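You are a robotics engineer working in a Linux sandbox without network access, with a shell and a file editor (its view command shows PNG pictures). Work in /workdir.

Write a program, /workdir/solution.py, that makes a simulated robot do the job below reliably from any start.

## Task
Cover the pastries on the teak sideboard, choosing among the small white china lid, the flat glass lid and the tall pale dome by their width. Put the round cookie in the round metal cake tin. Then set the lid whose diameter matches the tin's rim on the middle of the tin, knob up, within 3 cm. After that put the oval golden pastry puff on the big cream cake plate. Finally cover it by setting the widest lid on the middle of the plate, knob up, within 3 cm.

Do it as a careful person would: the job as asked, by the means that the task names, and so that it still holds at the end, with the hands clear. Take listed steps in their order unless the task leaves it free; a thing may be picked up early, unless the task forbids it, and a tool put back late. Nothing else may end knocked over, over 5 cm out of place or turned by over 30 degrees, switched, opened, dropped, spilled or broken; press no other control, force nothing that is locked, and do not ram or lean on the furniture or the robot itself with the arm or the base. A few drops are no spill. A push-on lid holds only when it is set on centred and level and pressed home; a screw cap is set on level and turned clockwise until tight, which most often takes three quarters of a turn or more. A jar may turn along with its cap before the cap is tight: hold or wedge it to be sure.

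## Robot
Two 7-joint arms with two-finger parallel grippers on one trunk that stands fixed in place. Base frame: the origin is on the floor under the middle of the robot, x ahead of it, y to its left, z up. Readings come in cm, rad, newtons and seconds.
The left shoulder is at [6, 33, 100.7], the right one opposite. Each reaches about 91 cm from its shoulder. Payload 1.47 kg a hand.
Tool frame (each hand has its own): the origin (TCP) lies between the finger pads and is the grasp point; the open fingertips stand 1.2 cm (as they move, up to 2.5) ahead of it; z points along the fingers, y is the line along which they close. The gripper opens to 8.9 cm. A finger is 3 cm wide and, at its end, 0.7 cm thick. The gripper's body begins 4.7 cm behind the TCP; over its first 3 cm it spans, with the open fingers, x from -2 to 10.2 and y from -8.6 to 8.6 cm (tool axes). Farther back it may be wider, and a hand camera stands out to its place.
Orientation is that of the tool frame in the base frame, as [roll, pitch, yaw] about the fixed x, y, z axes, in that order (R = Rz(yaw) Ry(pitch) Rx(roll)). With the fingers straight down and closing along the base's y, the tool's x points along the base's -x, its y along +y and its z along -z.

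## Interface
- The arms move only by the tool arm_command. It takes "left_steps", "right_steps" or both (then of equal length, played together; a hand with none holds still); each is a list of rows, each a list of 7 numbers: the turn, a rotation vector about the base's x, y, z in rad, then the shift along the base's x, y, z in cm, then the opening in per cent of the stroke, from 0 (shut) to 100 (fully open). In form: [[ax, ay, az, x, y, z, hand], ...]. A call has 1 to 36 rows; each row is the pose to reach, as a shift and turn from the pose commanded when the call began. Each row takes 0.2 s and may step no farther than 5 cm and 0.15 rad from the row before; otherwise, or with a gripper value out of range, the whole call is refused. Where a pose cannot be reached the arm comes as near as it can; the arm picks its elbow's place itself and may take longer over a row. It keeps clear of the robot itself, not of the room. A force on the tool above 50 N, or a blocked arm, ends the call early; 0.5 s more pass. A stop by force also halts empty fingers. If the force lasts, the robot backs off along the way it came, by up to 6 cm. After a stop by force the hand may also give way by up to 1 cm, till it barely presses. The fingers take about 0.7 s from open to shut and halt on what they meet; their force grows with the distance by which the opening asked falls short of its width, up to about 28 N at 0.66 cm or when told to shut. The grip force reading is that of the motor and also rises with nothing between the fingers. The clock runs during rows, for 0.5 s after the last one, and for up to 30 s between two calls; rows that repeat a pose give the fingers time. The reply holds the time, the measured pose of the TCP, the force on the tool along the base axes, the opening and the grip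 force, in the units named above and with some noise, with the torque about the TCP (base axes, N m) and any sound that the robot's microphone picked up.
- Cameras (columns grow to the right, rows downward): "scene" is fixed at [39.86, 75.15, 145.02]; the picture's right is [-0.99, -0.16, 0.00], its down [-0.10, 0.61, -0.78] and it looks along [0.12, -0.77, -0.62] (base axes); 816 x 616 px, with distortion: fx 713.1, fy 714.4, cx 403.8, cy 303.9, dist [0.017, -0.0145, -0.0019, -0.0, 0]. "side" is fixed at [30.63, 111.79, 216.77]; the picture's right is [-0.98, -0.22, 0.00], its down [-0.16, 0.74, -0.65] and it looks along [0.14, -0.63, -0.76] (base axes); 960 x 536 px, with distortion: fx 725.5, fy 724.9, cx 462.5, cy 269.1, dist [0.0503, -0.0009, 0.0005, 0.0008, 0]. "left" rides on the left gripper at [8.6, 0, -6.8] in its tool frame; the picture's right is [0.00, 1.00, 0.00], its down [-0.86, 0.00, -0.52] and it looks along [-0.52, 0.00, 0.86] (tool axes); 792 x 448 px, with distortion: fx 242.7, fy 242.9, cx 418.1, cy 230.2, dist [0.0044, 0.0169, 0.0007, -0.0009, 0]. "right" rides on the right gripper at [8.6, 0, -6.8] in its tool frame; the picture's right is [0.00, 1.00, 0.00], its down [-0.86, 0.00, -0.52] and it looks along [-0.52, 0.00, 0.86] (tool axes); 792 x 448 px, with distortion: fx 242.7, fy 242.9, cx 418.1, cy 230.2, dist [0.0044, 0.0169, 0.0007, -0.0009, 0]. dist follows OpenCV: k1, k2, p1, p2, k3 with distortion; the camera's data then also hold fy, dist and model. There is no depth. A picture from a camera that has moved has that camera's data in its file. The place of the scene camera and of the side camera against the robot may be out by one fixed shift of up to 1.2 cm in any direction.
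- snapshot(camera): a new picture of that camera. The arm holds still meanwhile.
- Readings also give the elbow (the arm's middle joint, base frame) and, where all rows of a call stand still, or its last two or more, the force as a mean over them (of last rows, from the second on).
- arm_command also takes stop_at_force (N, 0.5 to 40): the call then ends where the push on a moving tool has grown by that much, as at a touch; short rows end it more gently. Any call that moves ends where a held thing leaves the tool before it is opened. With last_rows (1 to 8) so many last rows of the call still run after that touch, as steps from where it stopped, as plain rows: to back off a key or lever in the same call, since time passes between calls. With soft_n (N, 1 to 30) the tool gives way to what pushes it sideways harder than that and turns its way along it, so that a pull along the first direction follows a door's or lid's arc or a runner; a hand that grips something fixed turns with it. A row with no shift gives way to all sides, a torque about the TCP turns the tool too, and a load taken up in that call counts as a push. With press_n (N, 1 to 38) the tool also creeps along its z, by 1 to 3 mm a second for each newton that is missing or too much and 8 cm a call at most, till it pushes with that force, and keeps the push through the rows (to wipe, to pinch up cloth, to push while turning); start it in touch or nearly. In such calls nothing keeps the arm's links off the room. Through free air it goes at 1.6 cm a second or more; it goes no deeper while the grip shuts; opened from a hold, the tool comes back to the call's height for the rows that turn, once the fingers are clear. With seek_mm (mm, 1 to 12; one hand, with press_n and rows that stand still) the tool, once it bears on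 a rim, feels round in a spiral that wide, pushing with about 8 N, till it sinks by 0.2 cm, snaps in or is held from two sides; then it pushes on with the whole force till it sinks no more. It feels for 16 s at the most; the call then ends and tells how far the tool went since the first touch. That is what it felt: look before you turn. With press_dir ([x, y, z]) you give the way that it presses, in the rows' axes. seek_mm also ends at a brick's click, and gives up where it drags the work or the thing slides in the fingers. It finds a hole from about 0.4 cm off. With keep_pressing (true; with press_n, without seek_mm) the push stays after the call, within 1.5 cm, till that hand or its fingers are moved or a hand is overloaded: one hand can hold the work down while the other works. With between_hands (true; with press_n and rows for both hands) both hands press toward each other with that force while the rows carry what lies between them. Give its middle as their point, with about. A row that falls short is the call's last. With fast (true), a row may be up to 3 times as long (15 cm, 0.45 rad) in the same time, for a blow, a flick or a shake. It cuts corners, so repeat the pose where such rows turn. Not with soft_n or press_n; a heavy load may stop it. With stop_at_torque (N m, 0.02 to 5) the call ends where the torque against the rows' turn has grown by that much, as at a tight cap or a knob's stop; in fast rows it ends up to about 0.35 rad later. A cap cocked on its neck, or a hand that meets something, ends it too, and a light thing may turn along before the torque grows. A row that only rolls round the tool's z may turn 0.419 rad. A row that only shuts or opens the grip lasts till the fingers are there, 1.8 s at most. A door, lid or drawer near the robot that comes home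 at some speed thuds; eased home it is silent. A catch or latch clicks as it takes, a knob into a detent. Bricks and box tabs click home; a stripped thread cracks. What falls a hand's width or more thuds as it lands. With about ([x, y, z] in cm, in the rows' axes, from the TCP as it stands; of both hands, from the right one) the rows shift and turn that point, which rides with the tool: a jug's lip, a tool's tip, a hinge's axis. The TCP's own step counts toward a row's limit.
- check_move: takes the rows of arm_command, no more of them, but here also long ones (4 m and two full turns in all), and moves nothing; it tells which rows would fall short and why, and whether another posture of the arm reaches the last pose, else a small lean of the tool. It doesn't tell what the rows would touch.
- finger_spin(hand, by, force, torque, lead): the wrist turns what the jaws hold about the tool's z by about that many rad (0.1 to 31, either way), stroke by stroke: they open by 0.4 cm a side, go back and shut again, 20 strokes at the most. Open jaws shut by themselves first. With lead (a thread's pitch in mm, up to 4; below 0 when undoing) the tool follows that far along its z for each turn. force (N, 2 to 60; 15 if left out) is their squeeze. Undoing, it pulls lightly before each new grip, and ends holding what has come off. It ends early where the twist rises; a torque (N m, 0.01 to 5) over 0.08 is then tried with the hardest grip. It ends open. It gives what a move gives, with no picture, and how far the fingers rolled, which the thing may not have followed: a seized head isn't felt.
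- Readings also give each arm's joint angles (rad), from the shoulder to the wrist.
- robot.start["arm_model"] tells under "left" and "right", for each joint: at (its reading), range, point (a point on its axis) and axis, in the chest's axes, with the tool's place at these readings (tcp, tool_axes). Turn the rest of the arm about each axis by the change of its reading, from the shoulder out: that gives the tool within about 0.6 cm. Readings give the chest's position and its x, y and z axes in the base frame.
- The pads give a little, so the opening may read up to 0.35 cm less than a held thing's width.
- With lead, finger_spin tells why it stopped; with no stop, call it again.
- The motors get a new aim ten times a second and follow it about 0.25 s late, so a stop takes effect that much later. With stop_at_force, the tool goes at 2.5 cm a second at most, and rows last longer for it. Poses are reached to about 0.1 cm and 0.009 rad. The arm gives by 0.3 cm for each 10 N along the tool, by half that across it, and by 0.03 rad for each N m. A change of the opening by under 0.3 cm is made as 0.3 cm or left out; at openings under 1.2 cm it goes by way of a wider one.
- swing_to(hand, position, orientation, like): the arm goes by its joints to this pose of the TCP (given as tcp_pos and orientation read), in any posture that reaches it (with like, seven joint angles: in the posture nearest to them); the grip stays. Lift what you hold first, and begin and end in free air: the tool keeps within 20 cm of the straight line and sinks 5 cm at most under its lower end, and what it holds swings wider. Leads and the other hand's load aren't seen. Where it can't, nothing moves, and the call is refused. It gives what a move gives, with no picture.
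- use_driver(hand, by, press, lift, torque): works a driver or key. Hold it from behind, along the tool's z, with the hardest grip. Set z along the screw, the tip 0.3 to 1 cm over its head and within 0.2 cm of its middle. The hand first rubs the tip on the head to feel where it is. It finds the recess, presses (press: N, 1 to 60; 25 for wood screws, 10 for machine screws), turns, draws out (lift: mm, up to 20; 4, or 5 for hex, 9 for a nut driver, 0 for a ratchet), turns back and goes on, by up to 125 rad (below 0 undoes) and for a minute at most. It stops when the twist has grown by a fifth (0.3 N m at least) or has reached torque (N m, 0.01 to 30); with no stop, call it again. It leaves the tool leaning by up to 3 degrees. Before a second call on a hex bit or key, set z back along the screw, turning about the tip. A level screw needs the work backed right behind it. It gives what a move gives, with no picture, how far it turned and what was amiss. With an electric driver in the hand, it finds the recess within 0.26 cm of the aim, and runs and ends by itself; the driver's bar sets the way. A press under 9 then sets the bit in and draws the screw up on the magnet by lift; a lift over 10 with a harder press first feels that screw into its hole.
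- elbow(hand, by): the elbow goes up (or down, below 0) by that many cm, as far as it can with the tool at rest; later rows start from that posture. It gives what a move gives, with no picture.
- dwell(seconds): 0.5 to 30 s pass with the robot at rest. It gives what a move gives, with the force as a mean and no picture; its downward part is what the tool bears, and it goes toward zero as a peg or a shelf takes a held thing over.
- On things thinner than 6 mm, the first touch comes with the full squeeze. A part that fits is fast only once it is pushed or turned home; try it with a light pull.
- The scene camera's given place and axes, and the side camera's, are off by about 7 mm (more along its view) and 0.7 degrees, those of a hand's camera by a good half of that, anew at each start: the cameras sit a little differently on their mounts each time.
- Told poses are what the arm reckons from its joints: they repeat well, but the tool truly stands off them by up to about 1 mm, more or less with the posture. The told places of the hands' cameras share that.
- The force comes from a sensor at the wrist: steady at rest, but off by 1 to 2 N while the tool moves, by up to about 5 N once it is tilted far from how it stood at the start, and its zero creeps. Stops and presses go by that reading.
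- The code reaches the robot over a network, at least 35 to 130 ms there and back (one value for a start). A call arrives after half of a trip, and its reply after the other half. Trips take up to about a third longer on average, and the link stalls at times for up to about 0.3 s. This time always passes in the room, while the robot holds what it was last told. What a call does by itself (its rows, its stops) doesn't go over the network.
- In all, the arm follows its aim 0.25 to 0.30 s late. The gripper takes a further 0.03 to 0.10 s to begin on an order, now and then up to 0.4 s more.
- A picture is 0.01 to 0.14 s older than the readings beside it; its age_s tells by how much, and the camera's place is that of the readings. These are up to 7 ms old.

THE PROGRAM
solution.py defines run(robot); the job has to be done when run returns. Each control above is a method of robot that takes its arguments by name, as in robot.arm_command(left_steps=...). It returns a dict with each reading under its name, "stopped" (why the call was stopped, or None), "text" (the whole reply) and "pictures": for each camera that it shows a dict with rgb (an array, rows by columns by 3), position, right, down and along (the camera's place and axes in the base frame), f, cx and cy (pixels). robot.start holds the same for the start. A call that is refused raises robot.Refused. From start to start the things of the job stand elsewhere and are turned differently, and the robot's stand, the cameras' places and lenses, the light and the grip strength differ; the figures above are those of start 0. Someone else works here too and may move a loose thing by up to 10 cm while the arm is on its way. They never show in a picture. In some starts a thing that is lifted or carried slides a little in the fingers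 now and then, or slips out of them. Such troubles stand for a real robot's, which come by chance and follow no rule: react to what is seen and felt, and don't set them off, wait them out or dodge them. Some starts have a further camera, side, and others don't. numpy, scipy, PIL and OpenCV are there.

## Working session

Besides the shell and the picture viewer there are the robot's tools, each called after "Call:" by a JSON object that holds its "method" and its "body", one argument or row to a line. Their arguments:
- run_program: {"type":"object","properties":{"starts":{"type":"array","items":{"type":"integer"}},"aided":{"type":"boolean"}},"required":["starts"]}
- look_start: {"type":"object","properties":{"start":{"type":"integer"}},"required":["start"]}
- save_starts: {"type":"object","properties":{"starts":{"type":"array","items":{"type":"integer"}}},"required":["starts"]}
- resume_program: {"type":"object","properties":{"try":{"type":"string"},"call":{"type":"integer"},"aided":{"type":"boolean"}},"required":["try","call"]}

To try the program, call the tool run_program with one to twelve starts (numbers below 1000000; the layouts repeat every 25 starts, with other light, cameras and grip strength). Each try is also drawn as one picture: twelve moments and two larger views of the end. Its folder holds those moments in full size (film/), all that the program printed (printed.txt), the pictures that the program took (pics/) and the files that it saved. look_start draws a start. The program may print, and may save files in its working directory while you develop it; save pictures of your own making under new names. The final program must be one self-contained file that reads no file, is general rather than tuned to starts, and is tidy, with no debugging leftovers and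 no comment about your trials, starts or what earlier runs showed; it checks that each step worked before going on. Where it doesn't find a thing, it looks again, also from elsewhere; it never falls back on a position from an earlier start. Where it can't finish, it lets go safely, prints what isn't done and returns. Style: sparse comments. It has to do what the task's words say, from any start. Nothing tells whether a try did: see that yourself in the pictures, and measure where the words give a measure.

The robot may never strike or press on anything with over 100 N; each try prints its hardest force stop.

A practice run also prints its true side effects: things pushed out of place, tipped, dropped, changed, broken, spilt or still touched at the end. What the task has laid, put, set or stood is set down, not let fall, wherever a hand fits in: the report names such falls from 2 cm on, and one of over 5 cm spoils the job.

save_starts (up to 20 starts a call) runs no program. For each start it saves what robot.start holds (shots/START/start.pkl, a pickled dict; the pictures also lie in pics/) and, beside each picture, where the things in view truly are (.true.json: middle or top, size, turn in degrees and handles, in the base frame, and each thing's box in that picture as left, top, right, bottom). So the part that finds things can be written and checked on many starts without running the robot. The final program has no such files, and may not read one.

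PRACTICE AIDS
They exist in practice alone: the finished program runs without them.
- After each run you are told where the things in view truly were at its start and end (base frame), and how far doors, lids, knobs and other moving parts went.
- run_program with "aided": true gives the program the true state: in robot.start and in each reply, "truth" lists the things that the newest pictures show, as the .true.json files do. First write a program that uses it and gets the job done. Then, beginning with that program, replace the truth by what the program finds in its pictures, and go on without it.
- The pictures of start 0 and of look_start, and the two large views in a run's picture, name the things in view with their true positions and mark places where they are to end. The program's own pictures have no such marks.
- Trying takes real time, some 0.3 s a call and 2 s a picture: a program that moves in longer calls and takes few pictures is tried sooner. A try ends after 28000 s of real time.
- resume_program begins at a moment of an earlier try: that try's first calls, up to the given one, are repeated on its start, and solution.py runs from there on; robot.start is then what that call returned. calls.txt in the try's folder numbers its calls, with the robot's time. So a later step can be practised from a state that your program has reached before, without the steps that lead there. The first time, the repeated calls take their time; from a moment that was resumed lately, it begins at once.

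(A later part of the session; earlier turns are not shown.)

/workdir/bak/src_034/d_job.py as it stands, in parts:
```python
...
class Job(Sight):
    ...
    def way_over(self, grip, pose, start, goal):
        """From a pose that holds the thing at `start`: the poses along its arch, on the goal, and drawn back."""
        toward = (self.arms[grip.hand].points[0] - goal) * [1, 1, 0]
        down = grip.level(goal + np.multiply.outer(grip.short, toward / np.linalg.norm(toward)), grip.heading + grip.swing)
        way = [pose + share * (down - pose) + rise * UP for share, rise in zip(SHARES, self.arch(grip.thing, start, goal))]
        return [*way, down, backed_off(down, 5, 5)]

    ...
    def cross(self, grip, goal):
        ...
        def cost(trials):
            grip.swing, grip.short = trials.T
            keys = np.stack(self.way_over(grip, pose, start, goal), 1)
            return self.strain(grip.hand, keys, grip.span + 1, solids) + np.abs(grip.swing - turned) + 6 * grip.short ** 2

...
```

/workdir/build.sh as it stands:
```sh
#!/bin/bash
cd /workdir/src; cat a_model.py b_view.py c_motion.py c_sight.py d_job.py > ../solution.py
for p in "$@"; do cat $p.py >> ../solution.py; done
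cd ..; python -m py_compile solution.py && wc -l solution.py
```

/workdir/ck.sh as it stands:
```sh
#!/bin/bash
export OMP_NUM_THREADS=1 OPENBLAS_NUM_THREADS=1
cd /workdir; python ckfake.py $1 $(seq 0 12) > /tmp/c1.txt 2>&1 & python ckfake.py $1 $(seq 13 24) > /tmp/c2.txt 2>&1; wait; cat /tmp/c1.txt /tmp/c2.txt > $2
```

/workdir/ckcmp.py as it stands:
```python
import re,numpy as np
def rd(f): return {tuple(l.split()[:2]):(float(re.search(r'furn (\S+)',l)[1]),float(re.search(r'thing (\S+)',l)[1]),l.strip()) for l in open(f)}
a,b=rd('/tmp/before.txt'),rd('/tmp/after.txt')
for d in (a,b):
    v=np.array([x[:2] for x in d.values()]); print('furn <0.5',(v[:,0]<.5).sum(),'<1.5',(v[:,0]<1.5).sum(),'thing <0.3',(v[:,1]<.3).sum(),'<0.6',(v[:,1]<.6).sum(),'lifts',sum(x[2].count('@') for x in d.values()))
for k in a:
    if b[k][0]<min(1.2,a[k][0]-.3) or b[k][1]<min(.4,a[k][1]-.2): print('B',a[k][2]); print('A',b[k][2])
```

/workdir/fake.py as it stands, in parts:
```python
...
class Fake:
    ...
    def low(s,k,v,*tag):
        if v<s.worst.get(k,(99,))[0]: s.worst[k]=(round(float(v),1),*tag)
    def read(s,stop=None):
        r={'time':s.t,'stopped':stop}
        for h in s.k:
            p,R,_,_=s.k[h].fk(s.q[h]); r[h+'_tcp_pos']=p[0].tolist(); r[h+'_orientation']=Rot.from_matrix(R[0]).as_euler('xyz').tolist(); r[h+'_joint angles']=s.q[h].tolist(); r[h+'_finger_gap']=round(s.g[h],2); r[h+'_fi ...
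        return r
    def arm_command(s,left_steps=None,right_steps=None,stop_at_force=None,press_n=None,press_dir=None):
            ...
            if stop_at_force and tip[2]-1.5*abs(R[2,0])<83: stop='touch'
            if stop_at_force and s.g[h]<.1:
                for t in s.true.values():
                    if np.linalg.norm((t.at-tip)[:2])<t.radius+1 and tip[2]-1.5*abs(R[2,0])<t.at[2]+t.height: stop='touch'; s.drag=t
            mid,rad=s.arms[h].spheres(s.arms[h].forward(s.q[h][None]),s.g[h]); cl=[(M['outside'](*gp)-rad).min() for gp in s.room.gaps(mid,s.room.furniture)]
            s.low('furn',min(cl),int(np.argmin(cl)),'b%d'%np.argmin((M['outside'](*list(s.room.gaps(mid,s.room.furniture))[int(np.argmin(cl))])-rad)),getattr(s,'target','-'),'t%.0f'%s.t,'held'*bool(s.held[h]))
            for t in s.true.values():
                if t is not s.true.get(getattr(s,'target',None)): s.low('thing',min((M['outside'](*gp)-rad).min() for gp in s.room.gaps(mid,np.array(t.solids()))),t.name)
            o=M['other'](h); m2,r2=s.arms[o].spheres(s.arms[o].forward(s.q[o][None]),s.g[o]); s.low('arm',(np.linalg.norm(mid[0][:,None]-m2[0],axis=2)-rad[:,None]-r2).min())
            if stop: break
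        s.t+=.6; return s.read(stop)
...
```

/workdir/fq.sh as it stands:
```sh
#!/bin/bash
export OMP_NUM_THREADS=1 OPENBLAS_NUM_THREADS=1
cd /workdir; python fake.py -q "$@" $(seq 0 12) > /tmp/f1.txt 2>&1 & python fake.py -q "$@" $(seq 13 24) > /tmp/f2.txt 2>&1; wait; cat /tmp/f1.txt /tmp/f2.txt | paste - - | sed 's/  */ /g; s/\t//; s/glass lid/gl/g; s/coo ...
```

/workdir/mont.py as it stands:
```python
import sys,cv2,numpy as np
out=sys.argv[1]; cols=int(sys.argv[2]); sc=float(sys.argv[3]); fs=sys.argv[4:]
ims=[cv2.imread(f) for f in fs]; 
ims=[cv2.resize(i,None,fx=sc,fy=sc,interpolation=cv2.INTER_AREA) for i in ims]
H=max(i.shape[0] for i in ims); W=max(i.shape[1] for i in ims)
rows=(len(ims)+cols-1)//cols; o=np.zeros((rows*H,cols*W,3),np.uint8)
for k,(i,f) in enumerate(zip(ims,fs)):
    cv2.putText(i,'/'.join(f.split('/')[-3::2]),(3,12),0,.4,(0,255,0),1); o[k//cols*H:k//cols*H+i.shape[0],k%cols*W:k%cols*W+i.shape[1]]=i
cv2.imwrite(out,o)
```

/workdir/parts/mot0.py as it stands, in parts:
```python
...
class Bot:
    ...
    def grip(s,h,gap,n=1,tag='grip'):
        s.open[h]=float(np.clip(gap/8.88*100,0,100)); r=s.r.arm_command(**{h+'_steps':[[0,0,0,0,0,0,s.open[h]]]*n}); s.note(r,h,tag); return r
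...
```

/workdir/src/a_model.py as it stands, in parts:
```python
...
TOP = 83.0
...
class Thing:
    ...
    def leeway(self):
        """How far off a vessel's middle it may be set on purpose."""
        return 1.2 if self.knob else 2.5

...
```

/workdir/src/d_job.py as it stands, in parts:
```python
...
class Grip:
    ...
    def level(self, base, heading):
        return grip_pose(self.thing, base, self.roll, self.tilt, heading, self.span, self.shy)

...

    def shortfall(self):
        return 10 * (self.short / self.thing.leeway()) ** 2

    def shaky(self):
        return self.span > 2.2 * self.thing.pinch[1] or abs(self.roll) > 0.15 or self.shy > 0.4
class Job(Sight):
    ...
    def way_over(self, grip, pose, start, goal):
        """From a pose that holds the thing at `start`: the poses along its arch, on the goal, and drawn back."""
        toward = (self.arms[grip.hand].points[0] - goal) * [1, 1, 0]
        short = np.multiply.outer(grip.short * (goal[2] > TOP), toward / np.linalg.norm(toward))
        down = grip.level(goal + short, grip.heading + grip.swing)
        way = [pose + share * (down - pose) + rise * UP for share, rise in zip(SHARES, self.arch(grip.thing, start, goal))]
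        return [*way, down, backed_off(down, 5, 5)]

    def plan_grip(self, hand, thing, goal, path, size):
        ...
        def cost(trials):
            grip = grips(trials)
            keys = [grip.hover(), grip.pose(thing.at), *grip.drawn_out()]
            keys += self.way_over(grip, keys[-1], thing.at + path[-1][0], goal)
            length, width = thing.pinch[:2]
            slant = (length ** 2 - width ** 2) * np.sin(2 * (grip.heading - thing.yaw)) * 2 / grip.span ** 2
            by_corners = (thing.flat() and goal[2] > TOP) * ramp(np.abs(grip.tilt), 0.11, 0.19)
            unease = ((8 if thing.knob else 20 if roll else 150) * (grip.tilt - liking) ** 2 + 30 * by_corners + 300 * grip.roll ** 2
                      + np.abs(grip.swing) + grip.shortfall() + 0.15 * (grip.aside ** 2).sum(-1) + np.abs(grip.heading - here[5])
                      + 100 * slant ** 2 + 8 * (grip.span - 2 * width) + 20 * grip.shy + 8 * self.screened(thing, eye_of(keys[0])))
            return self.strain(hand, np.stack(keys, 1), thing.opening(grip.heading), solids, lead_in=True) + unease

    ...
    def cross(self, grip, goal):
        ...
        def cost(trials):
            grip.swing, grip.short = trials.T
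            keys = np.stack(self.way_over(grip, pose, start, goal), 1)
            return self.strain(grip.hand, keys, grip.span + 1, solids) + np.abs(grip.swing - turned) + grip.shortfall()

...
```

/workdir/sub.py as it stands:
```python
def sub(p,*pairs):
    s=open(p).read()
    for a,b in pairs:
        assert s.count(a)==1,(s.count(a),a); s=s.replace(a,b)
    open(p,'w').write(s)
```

```bash
cd /workdir; export OMP_NUM_THREADS=1; grep -n "def module" -A8 data.py; python - <<'EOF'
import re
s=open('fake.py').read()
s=s.replace("s.low('arm',(np.linalg.norm(mid[0][:,None]-m2[0],axis=2)-rad[:,None]-r2).min())","D=np.linalg.norm(mid[0][:,None]-m2[0],axis=2)-rad[:,None]-r2; s.low('arm',D.min(),h,'b%d/%d'%np.unravel_index(D.argmin(),D.shape),'t%.0f'%s.t,getattr(s,'target','-'))")
open('fake.py','w').write(s)
EOF
python fake.py 10 | cut -c1-200
```

```text
5:def module(*parts):
6-    M={'__name__':'sol'}; exec(compile(''.join(open(f'/workdir/src/{p}.py').read() for p in parts),'sol','exec'),M); return M
7-def true_room(th):
8-    p=th['cake plate']; a=np.radians(p['yaw']+90); return (*(np.array(p['centre'])+Rotation.from_euler('z',a).apply([45.5-63,-30.7-25,0]))[:2],a)
9-def base(t): return np.array([*t['centre'][:2],t['centre'][2]-t['size'][2]/2])
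10-def shots():
11-    for d in sorted(glob.glob('/workdir/shots/*'),key=lambda d:int(os.path.basename(d)) if os.path.basename(d).isdigit() else -1):
12-        if os.path.exists(d+'/start.pkl'): n=int(os.path.basename(d)); yield n,*load(n)
13-def logs(pattern):
== 10 t=143 cpu=21 furn(0.2, 0, 'b20', 'glass lid', 't43', '') thing(0.7, 'dome') arm(-2.1, 'left', 'b27/39', 't84', 'puff') brink(5.5, 'cookie') roof(0.5,) over(2.0, 'glass lid', 'plate') side(1.7, '
cookie right cost 83.1 hd -180 tilt 26 roll 0 swing 53 shy 0.0 short 0.4 span 4.9 skew 59 V [0. 0.] H [-0.  0.  6.  6.  6.  6.  7.  7.  7.  7.]
   binds s9:0.3@15/b15 miss 0.07 @ 2 of 18
cookie left cost 1212.4 hd -116 tilt 29 roll 0 swing 23 shy 0.0 short 1.4 span 4.9 skew -57 V [0. 0.] H [-0.  0.  6.  6.  6.  6.  7.  7.  7.  7.]
   binds s9:-0.5@15/b15 miss 0.05 @ 7 of 18
cookie right cost 81.1 hd -176 tilt 27 roll 0 swing 76 shy 0.0 short 0.0 span 4.9 skew 63 V [0. 0.] H [-0.  0.  6.  6.  6.  6.  7.  7.  7.  7.]
   binds s9:0.6@15/b15 miss 0.04 @ 2 of 18
cookie left cost 1191.9 hd -117 tilt 29 roll 0 swing 52 shy 0.0 short 0.5 span 4.9 skew -58 V [0. 0.] H [-0.  0.  6.  6.  6.  6.  7.  7.  7.  7.]
   binds s9:0.4@15/b15 miss 0.1 @ 6 of 18
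CHOSE cookie r81
CLEAR cookie 1
glass lid right cost 88.5 hd -94 tilt 77 roll 0 swing 5 shy 0.7 short 0.5 span 3.5 skew 86 V [ 2.9  4.3  7.  18. ] H [-1.  3.  3.  3.  3.  3.  3.  3.  3.  3.]
   binds s0:-0.1@1/b0 s2:-0.0@2/b41 s10:1.1@1/b18 s11:-0.1@1/b22 miss 0.03 @ 19 of 20
glass lid left cost 4062.7 hd -46 tilt 69 roll 0 swing -34 shy 0.4 short 0.2 span 3.5 skew -46 V [ 2.9  4.3  7.  18. ] H [-1.  3.  3.  3.  3.  3.  3.  3.  3.  3.]
   binds s10:-0.7@1/b13 miss 9.77 @ 1 of 19
glass lid right cost 28.6 hd -20 tilt 39 roll 0 swing -57 shy 0.3 short 0.3 span 3.5 skew -20 V [ 2.9  4.3  7.  18. ] H [-1.  3.  3.  3.  3.  3.  3.  3.  3.  3.]
CHOSE glass lid r29
puff right cost 92.8 hd -180 tilt 41 roll 7 swing 78 shy 0.0 short 1.6 span 6.6 skew 72 V [ 3.1 -0.2  6.   2.3] H [-0.  6. 10. 10. 10. 10.  7.  2.  2.  2.]
   binds s2:0.8@3/b31 s15:-0.0@7/b5 miss 0.03 @ 8 of 20
puff left cost 112.4 hd -117 tilt 56 roll 5 swing 25 shy 0.0 short 0.8 span 5.5 skew -45 V [ 3.1 -0.2  6.   2.3] H [-0.  6. 10. 10. 10. 10.  7.  2.  2.  2.]
   binds s9:0.9@7/b9 s13:0.8@7/b9 miss 0.04 @ 4 of 19
puff right cost 84.2 hd -180 tilt 41 roll 8 swing 71 shy 0.0 short 1.1 span 6.6 skew 72 V [ 3.1 -0.2  6.   2.3] H [-0.  6. 10. 10. 10. 10.  7.  2.  2.  2.]
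   binds s2:1.1@3/b31 s15:0.0@7/b5 miss 0.05 @ 17 of 20
puff left cost 107.1 hd -94 tilt 54 roll -11 swing 17 shy 0.0 short 0.2 span 4.4 skew -22 V [ 3.1 -0.2  6.   2.3] H [-0.  6. 10. 10. 10. 10.  7.  2.  2.  2.]
   binds miss 0.05 @ 17 of 19
CHOSE puff r84!
CLEAR puff 8
puff right cost 149.0 hd -181 tilt 39 roll 6 swing 20 shy 0.0 short 0.1 span 6.6 skew 71 V [] H [0. 0. 0. 0. 1. 1. 1. 1. 1. 1.]
   binds s2:-0.2@3/b31 s9:0.3@14/b19 s13:-0.2@14/b19 miss 0.03 @ 14 of 17
puff left cost 108.4 hd -125 tilt 57 roll 6 swing 24 shy 0.0 short 1.4 span 5.9 skew -53 V [] H [0. 0. 0. 0. 1. 1. 1. 1. 1. 1.]
   binds s9:0.6@14/b5 s13:0.7@12/b5 miss 0.04 @ 14 of 16
puff right cost 121.9 hd -142 tilt 38 roll -14 swing 26 shy 0.0 short 0.6 span 6.5 skew -70 V [] H [0. 0. 0. 0. 1. 1. 1. 1. 1. 1.]
   binds s1:1.3@3/b20 s2:0.1@3/b31 s9:0.6@14/b9 s13:0.1@14/b9 s15:0.6@1/b5 miss 0.09 @ 14 of 17
puff left cost 104.9 hd -124 tilt 57 roll 7 swing 13 shy 0.0 short 0.3 span 5.9 skew -52 V [] H [0. 0. 0. 0. 1. 1. 1. 1. 1. 1.]
   binds s9:0.6@14/b5 s13:0.7@14/b5 miss 0.05 @ 8 of 16
CHOSE puff l105!
puff left cost 149.4 hd -109 tilt 57 roll 14 swing 22 shy 0.0 short 1.2 span 6.8 skew 82 V [ 1.2 -0.7  1.3 -0.7] H [ 5.  5.  9.  9. 10. 10.  6.  2.  2.  2.]
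   binds s9:0.8@2/b5 s13:0.7@2/b5 miss 3.46 @ 0 of 19
puff right cost 31.9 hd -186 tilt 33 roll -3 swing 94 shy 0.0 short 0.9 span 3.8 skew 4 V [ 1.2 -0.7  1.3 -0.7] H [ 5.  5.  9.  9. 10. 10.  6.  2.  2.  2.]
puff left cost 316.6 hd -89 tilt 57 roll 1 swing 40 shy 0.0 short 0.9 span 6.7 skew -78 V [ 1.2 -0.7  1.3 -0.7] H [ 5.  5.  9.  9. 10. 10.  6.  2.  2.  2.]
   binds s9:0.2@2/b5 s13:0.3@2/b5 miss 7.71 @ 0 of 19
CHOSE puff r32
dome right cost 1.1 hd -94 tilt 39 roll 0 swing 16 shy 0.0 short 0.0 span 2.4 skew 86 V [-3.7  3.5 -1.5  2.7] H [ 7. 10. 11. 11. 11. 11. 11.  8.  8.  5.]
CHOSE dome r1
```

```bash
cd /workdir; python - <<'EOF'
from sub import sub
sub('src/d_job.py',
('''    def shortfall(self):
        return 10 * (self.short / self.thing.leeway()) ** 2

''',''),
("np.abs(grip.swing) + grip.shortfall() +","np.abs(grip.swing) + 6 * grip.short ** 2 +"),
("np.abs(grip.swing - turned) + grip.shortfall()","np.abs(grip.swing - turned) + 6 * grip.short ** 2"),
("""        short = np.multiply.outer(grip.short * (goal[2] > TOP), toward / np.linalg.norm(toward))
        down = grip.level(goal + short, grip.heading + grip.swing)
""","""        down = grip.level(goal + np.multiply.outer(grip.short, toward / np.linalg.norm(toward)), grip.heading + grip.swing)
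"""))
EOF
diff bak/src_034/d_job.py src/d_job.py; ./build.sh; ./fq.sh | cut -c1-250 | grep -E "^== (2|10|12|15|19|21|22|23) "; ./ck.sh n,1,2,3,100 /tmp/after.txt;  grep -E "SLANT|STUCK|Error" /tmp/after.txt; echo; python ckcmp.py | head -2
```

```text
32,33c32
<         by_corners = self.thing.flat() and abs(self.tilt) > 0.2
<         return by_corners or self.span > 2.2 * self.thing.pinch[1] or abs(self.roll) > 0.15 or self.shy > 0.4
---
>         return self.span > 2.2 * self.thing.pinch[1] or abs(self.roll) > 0.15 or self.shy > 0.4
39c38
<         self.mishaps, self.trail = [], []
---
>         self.mishaps, self.trail, self.shifted = [], [], []
78c77
<         if any(level < thing.radius - 1 for level, _ in self.room.gaps(thing.at, solids[beside & ~fixed])):
---
>         if thing.flat() or any(level < thing.radius - 1 for level, _ in self.room.gaps(thing.at, solids[beside & ~fixed])):
125,126c124,126
<             unease = ((8 if thing.knob else 20 if roll else 200) * (grip.tilt - liking) ** 2 + 300 * grip.roll ** 2 + np.abs(grip.swing)
<                       + 6 * grip.short ** 2 + 0.15 * (grip.aside ** 2).sum(-1) + np.abs(grip.heading - here[5])
---
>             by_corners = (thing.flat() and goal[2] > TOP) * ramp(np.abs(grip.tilt), 0.11, 0.19)
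>             unease = ((8 if thing.knob else 20 if roll else 150) * (grip.tilt - liking) ** 2 + 30 * by_corners + 300 * grip.roll ** 2
>                       + np.abs(grip.swing) + 6 * grip.short ** 2 + 0.15 * (grip.aside ** 2).sum(-1) + np.abs(grip.heading - here[5])
147c147
<         """The most open spot nearby to which the thing could slide."""
---
>         """The most open spot nearby to which the thing could slide; for a flat one, where a hand can stand upright."""
152c152
<             places = thing.at + shares * bundle(*trials.T, 0)[:, None]
---
>             places = thing.at + shares * bundle(*trials.T[:2], 0)[:, None]
156,157c156,160
<             return ((np.maximum(0, thing.radius + 8 - gaps[:, -1]) ** 2).sum(1) + 100 * (scrape.sum(1) + brink)
<                     + np.linalg.norm(trials, axis=1))
---
>             cost = (np.maximum(0, thing.radius + 8 - gaps[:, -1]) ** 2).sum(1) + 100 * (scrape.sum(1) + brink)
>             if thing.flat():
>                 upright = grip_pose(thing, places[:, -1], 0, 0.1, trials[:, 2], thing.span(0), 0)[:, None]
>                 cost += 2 * np.min([self.strain(hand, upright, thing.opening(0), solids, lead_in=True) for hand in HANDS], 0, initial=40)
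>             return cost + np.linalg.norm(trials[:, :2], axis=1)
159c162
<         return np.append(thing.at[:2] + search(crowding, [-12, -12], [12, 12])[0], TOP)
---
>         return np.append(thing.at[:2] + search(crowding, [-12, -12, -2.5], [12, 12, 2.5], size=192)[0][:2], TOP)
329c332,333
<         if (cost > HOPELESS or grip.shaky()) and thing.at[2] < TOP + 1.5:
---
>         awkward = (grip.shaky() or thing.flat() and cost > 40) and self.shifted.count(thing) < 2
>         if (awkward or cost > HOPELESS) and thing.at[2] < TOP + 1.5:
346a351
>                 self.shifted.append(thing)
1186 solution.py
== 2 t=133 cpu=11 furn 0.8 0 b20 gl t47 held thing 0.8 tin arm 13.5 right b15/5 t0 - brink 6.9 puff roof 0.5 over 1.9 gl plate side 1.7 dome tin ck l20 | gl l77 | puff l37! | CLEAR puff 7 | puff l36! | puff l10 | dome l2 |
== 10 t=144 cpu=22 furn 0.2 0 b20 gl t47 held thing 0.8 dome arm 24.1 left b5/15 t0 - brink 5.4 puff roof 0.1 over 1.8 gl plate side 0.8 gl tin ck r81 | CLEAR ck 1 | gl r112! | CLEAR gl 4 | gl r29 | gl r14 | puff r80! | CLEAR puff 8 | puff r99! | puf
== 12 t=136 cpu=9 furn 1.2 0 b0 gl t72 held thing 0.9 tin arm 9.3 left b27/15 t35 ck brink 3.8 puff roof 0.5 over 1.9 gl plate side 1.8 dome tin ck l63 | CLEAR ck 6 | ck l33 | ck l9 | gl l14 | puff l10 | dome l1 |
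== 15 t=134 cpu=8 furn 1.4 0 b0 gl t70 held thing 0.8 tin arm 7.6 left b26/15 t84 puff brink 5.0 puff roof 0.5 over 1.9 gl plate side 1.7 dome tin ck l47 | CLEAR ck 5 | ck l35 | ck l9 | gl l13 | puff l19 | dome l2 |
== 19 t=137 cpu=11 furn 0.2 0 b0 gl t64 thing 0.3 tin arm 22.3 left b27/15 t33 ck brink 5.8 ck roof 0.5 over 2.0 gl plate side 1.7 dome tin ck l65 | CLEAR ck 5 | ck l34 | ck l25 | gl l37 | puff l21 | dome r7 |
== 21 t=112 cpu=6 furn 0.3 1 b15 puff t67 thing 0.7 dome arm 5.2 left b26/15 t62 puff brink 9.7 puff roof 0.5 over 1.9 gl plate side 1.7 dome tin ck l25 | gl l14 | puff l32 | dome l0 |
== 22 t=128 cpu=8 furn 1.2 0 b0 gl t41 thing 0.1 dome arm 9.8 left b27/15 t75 puff brink 4.6 ck roof 0.5 over 1.9 gl plate side 1.8 dome tin ck l10 | gl l12 | puff l44! | CLEAR puff 9 | puff l43! | puff l5 | dome l3 |
== 23 t=129 cpu=9 furn -0.6 2 b9 - t0 thing 0.7 dome arm 12.8 left b26/15 t76 puff brink 3.9 ck roof 0.5 over 1.9 gl plate side 1.7 dome tin ck l10 | gl l12 | puff l54! | CLEAR puff 9 | puff l57! | puff l7 | dome l1 |
1 100 tin to [12.8 25.6] slide slide l17@[12  9] short0.0 SLANT | furn 0.8 thing -0.3 dome Trying again: the cookie is out of reach;
10 None r27@[ 6 15] short0.0 SLANT | furn 3.5 thing 0.9 tin 
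10 1 cookie to [ 9.1 18.6] r23@[ 9 19] r22@[ 6 17] short0.0 SLANT | furn 2.7 thing 1.1 tin 
10 2 cookie to [ 6.9 20.2] r24@[ 7 20] r22@[ 6 17] short0.0 SLANT | furn 2.6 thing 1.0 tin 
10 3 cookie to [12.1 16. ] r-29@[12 16] r-26@[ 6 17] short0.0 SLANT | furn 3.7 thing -0.0 dome 
10 100 tin to [ 8.1 29.3] r28@[ 6 15] short0.0 SLANT | furn 3.9 thing 0.6 tin 
12 100 tin to [ 8.5 25.7] r-28@[10 14] short0.4 SLANT | furn 2.8 thing -0.3 puff 

furn <0.5 22 <1.5 37 thing <0.3 22 <0.6 36 lifts 146
furn <0.5 22 <1.5 38 thing <0.3 20 <0.6 27 lifts 154
```

```bash
cd /workdir; ./build.sh; cp -r src bak/src_036; cp solution.py bak/solution_036.py
```

```text
1186 solution.py
```

Call:
{"method": "run_program", "body": {
  "starts": [2010,2011,2012,2015,2019,2001,2002,2021]
}}

```text
start 2010: the program ran to its end; ended at 0 s after 0 calls; force stops 0; side effects: none; picture: runs/036_start2010/film.png
truly, at the start (base frame, cm): cashew cookie middle [28.6, -43.6, 83.4], turned 121.0 degrees; round cake tin middle [45.3, -38.2, 86.0], turned -135.0 degrees; glass pot lid middle [60.1, -51.6, 85.2], turned -135.0 degrees; curry puff middle [22.4, -50.3, 84.3], turned 108.0 degrees; cake plate middle [65.8, -23.3, 83.9], turned -135.0 degrees; cake dome middle [41.6, -61.3, 89.5], turned -135.0 degrees
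truly, at the end (base frame, cm): cashew cookie middle [28.6, -43.6, 83.4], turned 121.0 degrees; round cake tin middle [45.3, -38.2, 86.0], turned -135.0 degrees; glass pot lid middle [60.1, -51.6, 85.2], turned -135.0 degrees; curry puff middle [22.4, -50.3, 84.3], turned 108.0 degrees; cake plate middle [65.8, -23.3, 83.9], turned -135.0 degrees; cake dome middle [41.6, -61.3, 89.5], turned -135.0 degrees
Stopped: no clear way for the right hand. Not done: cookie into the tin; matching lid on the tin; puff onto the plate; widest lid on the plate.

start 2011: the program ran to its end; ended at 196 s after 143 calls; force stops 0; side effects: none; picture: runs/036_start2011/film.png
truly, at the start (base frame, cm): cashew cookie middle [62.9, -9.1, 83.4], turned -11.0 degrees; round cake tin middle [64.0, 5.0, 86.0], turned -90.0 degrees; glass pot lid middle [84.0, 6.0, 85.2], turned -90.0 degrees; curry puff middle [59.6, -18.7, 84.3], turned -156.0 degrees; cake plate middle [68.0, 30.0, 83.9], turned -90.0 degrees; cake dome middle [77.7, -14.0, 89.5], turned -90.0 degrees; big black oven door middle [53.0, -52.4, 103.1], turned to 0.0 degrees (shut 0.0, open 88.0); pink towel middle [61.4, -56.0, 117.3], its own corners [[51.0, -23.9, 103.6], [52.1, -90.9, 104.9], [82.2, -88.2, 113.3], [82.1, -24.3, 113.0]], 69% lying open; big black oven timer dial middle [51.8, -83.5, 95.4], turned to 0.0 degrees (shut 0.0, open 180.0); big black oven middle [69.4, -56.0, 101.2], turned -90.0 degrees
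truly, at the end (base frame, cm): cashew cookie middle [64.3, 5.0, 83.7], turned -12.0 degrees; round cake tin middle [64.0, 5.0, 86.0], turned -90.0 degrees; glass pot lid middle [64.1, 5.1, 91.2], turned -96.0 degrees; cake plate middle [68.0, 30.0, 83.9], turned -90.0 degrees; cake dome middle [68.3, 29.9, 90.5], turned -90.0 degrees; big black oven door middle [53.0, -52.4, 103.1], turned to 0.0 degrees (shut 0.0, open 88.0); pink towel middle [61.4, -56.0, 117.3], its own corners [[51.0, -23.9, 103.6], [52.1, -90.9, 104.9], [82.2, -88.2, 113.3], [82.1, -24.3, 113.0]], 69% lying open; back blind slat middle [92.0, 7.2, 145.5], turned to 0.0 degrees (shut -2.0, open 70.0); back blind slat middle [92.0, 14.9, 145.5], turned to 0.0 degrees (shut -2.0, open 70.0)
truly, parts that move: big black oven door turns from 0 (shut) to 88 (open) degrees: 0 at the start, 0 to 0 on the way, 0 at the end; big black oven timer dial turns from 0 (shut) to 180 (open) degrees: 0 at the start, 0 to 0 on the way, 0 at the end; back blind slat turns from -2 (shut) to 70 (open) degrees: 0 at the start, 0 to 0 on the way, 0 at the end; back blind slat turns from -2 (shut) to 70 (open) degrees: 0 at the start, 0 to 0 on the way, 0 at the end; teak sideboard eighth door turns from 0 (shut) to 100 (open) degrees: 0 at the start, 0 to 0 on the way, 0 at the end; back blind slat turns from -2 (shut) to 70 (open) degrees: 0 at the start, 0 to 0 on the way, 0 at the end; back blind slat turns from -2 (shut) to 70 (open) degrees: 0 at the start, 0 to 0 on the way, 0 at the end

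start 2012: the program ran to its end; ended at 195 s after 146 calls; force stops 0; side effects: none; picture: runs/036_start2012/film.png
truly, at the start (base frame, cm): cashew cookie middle [55.9, -22.0, 83.4], turned -104.0 degrees; round cake tin middle [59.0, -5.0, 86.0], turned -90.0 degrees; glass pot lid middle [79.0, -4.0, 85.2], turned -90.0 degrees; curry puff middle [49.3, -25.7, 84.3], turned -80.0 degrees; cake plate middle [63.0, 20.0, 83.9], turned -90.0 degrees; cake dome middle [72.7, -24.0, 89.5], turned -90.0 degrees; china mug lid middle [52.0, 37.0, 84.5], turned -90.0 degrees; drinking glass middle [61.0, 45.0, 88.8], turned -90.0 degrees
truly, at the end (base frame, cm): cashew cookie middle [59.1, -5.3, 83.7], turned -71.0 degrees; round cake tin middle [59.0, -5.0, 86.0], turned -90.0 degrees; glass pot lid middle [59.1, -5.1, 91.2], turned -90.0 degrees; cake plate middle [63.0, 20.0, 83.9], turned -90.0 degrees; cake dome middle [63.1, 19.8, 90.5], turned -89.0 degrees; big black oven door middle [48.0, -62.4, 103.1], turned to 0.0 degrees (shut 0.0, open 88.0); pink towel middle [56.4, -66.0, 117.3], its own corners [[45.9, -33.8, 103.7], [47.0, -100.9, 104.9], [77.2, -98.2, 113.3], [77.1, -34.3, 113.0]], 69% lying open
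truly, parts that move: big black oven door turns from 0 (shut) to 88 (open) degrees: 0 at the start, 0 to 0 on the way, 0 at the end; back blind slat turns from -2 (shut) to 70 (open) degrees: 0 at the start, 0 to 0 on the way, 0 at the end; back blind slat turns from -2 (shut) to 70 (open) degrees: 0 at the start, 0 to 0 on the way, 0 at the end; teak sideboard eighth door turns from 0 (shut) to 100 (open) degrees: 0 at the start, 0 to 0 on the way, 0 at the end

start 2015: the program ran to its end; ended at 193 s after 138 calls; force stops 0; side effects: none; picture: runs/036_start2015/film.png
truly, at the start (base frame, cm): cashew cookie middle [61.5, -14.7, 83.4], turned -56.0 degrees; round cake tin middle [64.0, 0.0, 86.0], turned -90.0 degrees; glass pot lid middle [84.0, 1.0, 85.2], turned -90.0 degrees; curry puff middle [55.5, -21.9, 84.3], turned 7.0 degrees; cake plate middle [68.0, 25.0, 83.9], turned -90.0 degrees; cake dome middle [77.7, -19.0, 89.5], turned -90.0 degrees; china mug lid middle [57.0, 42.0, 84.5], turned -90.0 degrees
truly, at the end (base frame, cm): cashew cookie middle [64.2, 0.1, 83.7], turned -101.0 degrees; round cake tin middle [64.0, 0.0, 86.0], turned -90.0 degrees; glass pot lid middle [64.2, 0.1, 91.2], turned -90.0 degrees; cake plate middle [68.0, 25.0, 83.9], turned -90.0 degrees; cake dome middle [67.8, 25.1, 90.5], turned -99.0 degrees; big black oven door middle [53.0, -57.4, 103.1], turned to 0.0 degrees (shut 0.0, open 88.0); pink towel middle [61.4, -61.0, 117.3], its own corners [[50.9, -28.8, 103.7], [52.0, -95.9, 104.9], [82.2, -93.3, 113.3], [82.1, -29.3, 113.0]], 69% lying open; back blind slat middle [92.0, 9.9, 145.5], turned to -0.0 degrees (shut -2.0, open 70.0); back blind slat middle [92.0,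 2.2, 145.5], turned to 0.0 degrees (shut -2.0, open 70.0); back blind slat middle [92.0, 17.5, 145.5], turned to 0.0 degrees (shut -2.0, open 70.0)
truly, parts that move: big black oven door turns from 0 (shut) to 88 (open) degrees: 0 at the start, 0 to 0 on the way, 0 at the end; back blind slat turns from -2 (shut) to 70 (open) degrees: 0 at the start, 0 to 0 on the way, 0 at the end; back blind slat turns from -2 (shut) to 70 (open) degrees: 0 at the start, 0 to 0 on the way, -0 at the end; teak sideboard eighth door turns from 0 (shut) to 100 (open) degrees: 0 at the start, 0 to 0 on the way, 0 at the end; back blind slat turns from -2 (shut) to 70 (open) degrees: 0 at the start, 0 to 0 on the way, 0 at the end

start 2019: the program ran to its end; ended at 239 s after 164 calls; force stops 0; side effects: none; picture: runs/036_start2019/film.png
truly, at the start (base frame, cm): cashew cookie middle [65.7, -14.2, 83.4], turned 70.0 degrees; round cake tin middle [69.0, 0.0, 86.0], turned -90.0 degrees; glass pot lid middle [89.0, 1.0, 85.2], turned -90.0 degrees; curry puff middle [64.0, -25.0, 84.3], turned -90.0 degrees; cake plate middle [73.0, 25.0, 83.9], turned -90.0 degrees; cake dome middle [82.7, -19.0, 89.5], turned -90.0 degrees
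truly, at the end (base frame, cm): cashew cookie middle [69.1, 0.1, 83.7], turned 52.0 degrees; round cake tin middle [69.0, 0.0, 86.0], turned -90.0 degrees; glass pot lid middle [69.1, 0.3, 91.2], turned -72.0 degrees; curry puff middle [73.2, 25.3, 85.1], turned -89.0 degrees; cake plate middle [73.0, 25.0, 83.9], turned -90.0 degrees; cake dome middle [72.8, 25.0, 90.5], turned -3.0 degrees
truly, parts that move: big black oven door turns from 0 (shut) to 88 (open) degrees: 0 at the start, 0 to 0 on the way, 0 at the end; teak sideboard eighth door turns from 0 (shut) to 100 (open) degrees: 0 at the start, 0 to 0 on the way, 0 at the end

start 2001: the program ran to its end; ended at 163 s after 118 calls; force stops 0; side effects: none; picture: runs/036_start2001/film.png
truly, at the start (base frame, cm): cashew cookie middle [51.4, -22.0, 83.4], turned 22.0 degrees; round cake tin middle [54.0, -5.0, 86.0], turned -90.0 degrees; glass pot lid middle [74.0, -4.0, 85.2], turned -90.0 degrees; curry puff middle [44.8, -25.1, 84.3], turned -87.0 degrees; cake plate middle [58.0, 20.0, 83.9], turned -90.0 degrees; cake dome middle [67.7, -24.0, 89.5], turned -90.0 degrees; china mug lid middle [47.0, 37.0, 84.5], turned -90.0 degrees
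truly, at the end (base frame, cm): cashew cookie middle [54.1, -4.9, 83.7], turned 22.0 degrees; round cake tin middle [54.0, -5.0, 86.0], turned -90.0 degrees; glass pot lid middle [53.9, -5.0, 91.2], turned -90.0 degrees; cake plate middle [58.0, 20.0, 83.9], turned -90.0 degrees; cake dome middle [58.1, 20.1, 90.5], turned -74.0 degrees; big black oven door middle [43.0, -62.4, 103.1], turned to 0.0 degrees (shut 0.0, open 88.0); pink towel middle [51.4, -66.0, 117.3], its own corners [[40.9, -33.8, 103.7], [42.0, -100.9, 104.9], [72.2, -98.2, 113.3], [72.1, -34.3, 113.0]], 69% lying open; back blind slat middle [82.0, -2.8, 145.5], turned to 0.0 degrees (shut -2.0, open 70.0); back blind slat middle [82.0, 4.9, 145.5], turned to 0.0 degrees (shut -2.0, open 70.0); back blind slat middle [82.0, -10.4, 145.5], turned to 0.0 degrees (shut -2.0, open 70.0)
truly, parts that move: big black oven door turns from 0 (shut) to 88 (open) degrees: 0 at the start, 0 to 0 on the way, 0 at the end; back blind slat turns from -2 (shut) to 70 (open) degrees: 0 at the start, 0 to 0 on the way, 0 at the end; back blind slat turns from -2 (shut) to 70 (open) degrees: 0 at the start, 0 to 0 on the way, 0 at the end; teak sideboard eighth door turns from 0 (shut) to 100 (open) degrees: 0 at the start, 0 to 0 on the way, 0 at the end; back blind slat turns from -2 (shut) to 70 (open) degrees: 0 at the start, 0 to 0 on the way, 0 at the end

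start 2002: the program ran to its end; ended at 208 s after 158 calls; force stops 0; side effects: none; picture: runs/036_start2002/film.png
truly, at the start (base frame, cm): cashew cookie middle [59.6, -13.8, 83.4], turned 41.0 degrees; round cake tin middle [64.0, 0.0, 86.0], turned -90.0 degrees; glass pot lid middle [84.0, 1.0, 85.2], turned -90.0 degrees; curry puff middle [57.9, -24.6, 84.3], turned -164.0 degrees; cake plate middle [68.0, 25.0, 83.9], turned -90.0 degrees; cake dome middle [77.7, -19.0, 89.5], turned -90.0 degrees; big black oven door middle [53.0, -57.4, 103.1], turned to 0.0 degrees (shut 0.0, open 88.0); pink towel middle [61.4, -61.0, 117.3], its own corners [[51.1, -29.1, 103.6], [52.1, -95.9, 104.9], [82.2, -93.2, 113.3], [82.1, -29.3, 113.0]], 68% lying open; big black oven timer dial middle [51.8, -88.5, 95.4], turned to 0.0 degrees (shut 0.0, open 180.0); big black oven middle [69.4, -61.0, 101.2], turned -90.0 degrees; china mug lid middle [57.0, 42.0, 84.5], turned -90.0 degrees
truly, at the end (base frame, cm): cashew cookie middle [64.0, 0.1, 83.7], turned 41.0 degrees; round cake tin middle [64.0, 0.0, 86.0], turned -90.0 degrees; glass pot lid middle [64.0, 0.1, 91.2], turned -91.0 degrees; cake plate middle [68.0, 25.0, 83.9], turned -90.0 degrees; cake dome middle [68.2, 25.0, 90.5], turned -90.0 degrees; big black oven door middle [53.0, -57.4, 103.1], turned to 0.0 degrees (shut 0.0, open 88.0); pink towel middle [61.4, -61.0, 117.3], its own corners [[51.1, -29.1, 103.6], [52.1, -95.9, 104.9], [82.2, -93.2, 113.3], [82.1, -29.3, 113.0]], 68% lying open; back blind slat middle [92.0, 2.2, 145.5], turned to -0.0 degrees (shut -2.0, open 70.0); back blind slat middle [92.0, 9.9, 145.5], turned to -0.0 degrees (shut -2.0,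 open 70.0)
truly, parts that move: big black oven door turns from 0 (shut) to 88 (open) degrees: 0 at the start, 0 to 0 on the way, 0 at the end; big black oven timer dial turns from 0 (shut) to 180 (open) degrees: 0 at the start, 0 to 0 on the way, 0 at the end; back blind slat turns from -2 (shut) to 70 (open) degrees: 0 at the start, 0 to 0 on the way, -0 at the end; back blind slat turns from -2 (shut) to 70 (open) degrees: 0 at the start, 0 to 0 on the way, -0 at the end; back blind slat turns from -2 (shut) to 70 (open) degrees: 0 at the start, 0 to 0 on the way, 0 at the end; teak sideboard eighth door turns from 0 (shut) to 100 (open) degrees: 0 at the start, 0 to 0 on the way, 0 at the end
Trying again: the puff slipped out

start 2021: the program ran to its end; ended at 201 s after 151 calls; force stops 0; side effects: curry puff broken; picture: runs/036_start2021/film.png
truly, at the start (base frame, cm): cashew cookie middle [52.6, -20.1, 83.4], turned -178.0 degrees; round cake tin middle [54.0, -5.0, 86.0], turned -90.0 degrees; glass pot lid middle [74.0, -4.0, 85.2], turned -90.0 degrees; curry puff middle [51.7, -30.4, 84.3], turned 166.0 degrees; cake plate middle [58.0, 20.0, 83.9], turned -90.0 degrees; cake dome middle [67.7, -24.0, 89.5], turned -90.0 degrees; china mug lid middle [47.0, 37.0, 84.5], turned -90.0 degrees; drinking glass middle [56.0, 45.0, 88.8], turned -90.0 degrees; drinking glass middle [70.0, 37.0, 88.8], turned -90.0 degrees
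truly, at the end (base frame, cm): cashew cookie middle [53.8, -5.2, 83.7], turned -177.0 degrees; round cake tin middle [54.0, -5.0, 86.0], turned -90.0 degrees; glass pot lid middle [54.0, -5.1, 91.2], turned -90.0 degrees; cake plate middle [58.0, 20.0, 83.9], turned -90.0 degrees; cake dome middle [58.2, 19.8, 90.5], turned -91.0 degrees; big black oven door middle [43.0, -62.4, 103.1], turned to 0.0 degrees (shut 0.0, open 88.0); pink towel middle [51.4, -66.0, 117.3], its own corners [[40.9, -33.8, 103.7], [42.0, -100.9, 104.9], [72.2, -98.2, 113.3], [72.1, -34.3, 113.0]], 69% lying open; back blind slat middle [82.0, -2.8, 145.5], turned to 0.0 degrees (shut -2.0, open 70.0); back blind slat middle [82.0, 4.9, 145.5], turned to 0.0 degrees (shut -2.0, open 70.0)
truly, parts that move: big black oven door turns from 0 (shut) to 88 (open) degrees: 0 at the start, 0 to 0 on the way, 0 at the end; back blind slat turns from -2 (shut) to 70 (open) degrees: 0 at the start, 0 to 0 on the way, 0 at the end; back blind slat turns from -2 (shut) to 70 (open) degrees: 0 at the start, 0 to 0 on the way, 0 at the end; teak sideboard eighth door turns from 0 (shut) to 100 (open) degrees: 0 at the start, 0 to 0 on the way, 0 at the end; back blind slat turns from -2 (shut) to 70 (open) degrees: 0 at the start, 0 to 0 on the way, 0 at the end; back blind slat turns from -2 (shut) to 70 (open) degrees: 0 at the start, 0 to 0 on the way, 0 at the end; back blind slat turns from -2 (shut) to 70 (open) degrees: 0 at the start, 0 to 0 on the way, 0 at the end
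```

```bash
cd /workdir; ls runs/036_start2010/pics; python mont.py m.png 2 0.75 runs/036_start2010/pics/000_*.png; cat runs/036_start2021/calls.txt | tr '\n' ';' | sed 's/ s arm_command/a/g; s/ s snapshot/s/g' | cut -c1-1800; cat lib_dev.py | head -30
```

```text
000_left.json
000_left.png
000_right.json
000_right.png
000_scene.json
000_scene.png
000_side.json
000_side.png
1 7.2a;2 10.6a;3 13.6a;4 13.7s;5 19.6a;6 19.7s;7 19.8s;8 20.0s;9 24.8a;10 24.8s;11 26.2a;12 26.2s;13 26.4s;14 26.5s;15 30.0a;16 30.0s;17 30.1s;18 30.3s;19 35.1a;20 35.1s;21 37.0a;22 39.3a;23 40.1a;24 40.2s;25 40.3s;26 40.4s;27 43.2a;28 44.8a;29 46.0a;30 47.3a;31 50.2a;32 50.2s;33 50.3s;34 50.5s;35 53.8a;36 56.0a;37 57.2a;38 58.2a;39 59.5a;40 59.5s;41 59.6s;42 59.8s;43 66.9a;44 67.0s;45 67.1s;46 67.2s;47 72.1a;48 72.1s;49 74.4a;50 74.4s;51 74.5s;52 74.7s;53 78.1a;54 79.3a;55 83.9a;56 86.9a;57 87.0s;58 87.1s;59 87.2s;60 88.6a;61 89.8a;62 91.5a;63 92.8a;64 94.0a;65 94.0s;66 94.1s;67 94.3s;68 102.1a;69 102.2s;70 102.3s;71 102.4s;72 106.8a;73 106.9s;74 109.0a;75 109.0s;76 109.1s;77 109.3s;78 112.1a;79 113.7a;80 115.5a;81 116.5a;82 117.6a;83 118.8a;84 119.6a;85 122.3a;86 123.3a;87 125.5a;88 128.3a;89 129.3a;90 130.7a;91 130.7s;92 130.8s;93 130.9s;94 134.8a;95 134.8s;96 134.9s;97 135.1s;98 139.3a;99 139.4s;100 141.5a;101 141.5s;102 141.6s;103 141.7s;104 143.7a;105 145.1a;106 146.4a;107 147.4a;108 148.5a;109 149.5a;110 151.1a;111 156.2a;112 156.2s;113 156.3s;114 156.5s;115 157.4a;116 159.8a;117 162.7a;118 163.7a;119 165.0a;120 165.0s;121 165.1s;122 165.2s;123 171.5a;124 171.5s;125 171.6s;126 171.7s;127 175.8a;128 175.9s;129 178.0a;130 178.0s;131 178.1s;132 178.3s;133 180.3a;134 181.5a;135 183.7a;136 188.9a;137 189.0s;138 189.1s;139 189.2s;140 191.5a;141 192.7a;142 194.4a;143 195.4a;144 196.8a;145 196.9s;146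 197.2s;147 197.3s;148 200.7a;149 200.8s;150 200.9s;151 201.0s;
import pickle, json, glob, numpy as np, cv2
def load(s):
    st=pickle.load(open(f'/workdir/shots/{s}/start.pkl','rb'))
    th={}
    for f in glob.glob(f'/workdir/shots/{s}/pics/*.true.json'):
        for t in json.load(open(f))['things']: th[t['name']]=t
    return st,th
np.set_printoptions(precision=2,suppress=True,linewidth=160)
def Kd(p): return np.array([[p['f'],0,p['cx']],[0,p.get('fy',p['f']),p['cy']],[0,0,1.]]),np.array(p.get('dist',[0]*5),float)
def Rc(p): return np.array([p['right'],p['down'],p['along']],float)
def proj(p,X):
    X=np.atleast_2d(X).astype(float); K,d=Kd(p)
    return cv2.projectPoints((X-p['position'])@Rc(p).T,np.zeros(3),np.zeros(3),K,d)[0][:,0]
def rays(p,uv):
    K,d=Kd(p); n=cv2.undistortPoints(np.atleast_2d(uv).astype(float)[:,None],K,d)[:,0]
    r=np.c_[n,np.ones(len(n))]@Rc(p); return r/np.linalg.norm(r,axis=1)[:,None]
def onz(p,uv,z):
    r=rays(p,uv); o=np.array(p['position']); return o+r*((z-o[2])/r[:,2])[:,None]
def toS(th):
    "base -> frame of layout 0"
    a=np.radians(-90-th['cake plate']['yaw']); R=np.array([[np.cos(a),-np.sin(a),0],[np.sin(a),np.cos(a),0],[0,0,1]])
    t=np.array([63,25,83.9])-R@th['cake plate']['centre']; return R,t
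def camS(p,th):
    R,t=toS(th); q=dict(p); q['position']=R@p['position']+t
    for k in ('right','down','along'): q[k]=R@p[k]
    return q
def tri(obs):
    A=np.zeros((3,3));b=np.zeros(3)
    for p,uv in obs:
        r=rays(p,uv)[0]; M=np.eye(3)-np.outer(r,r); A+=M; b+=M@p['position']
```

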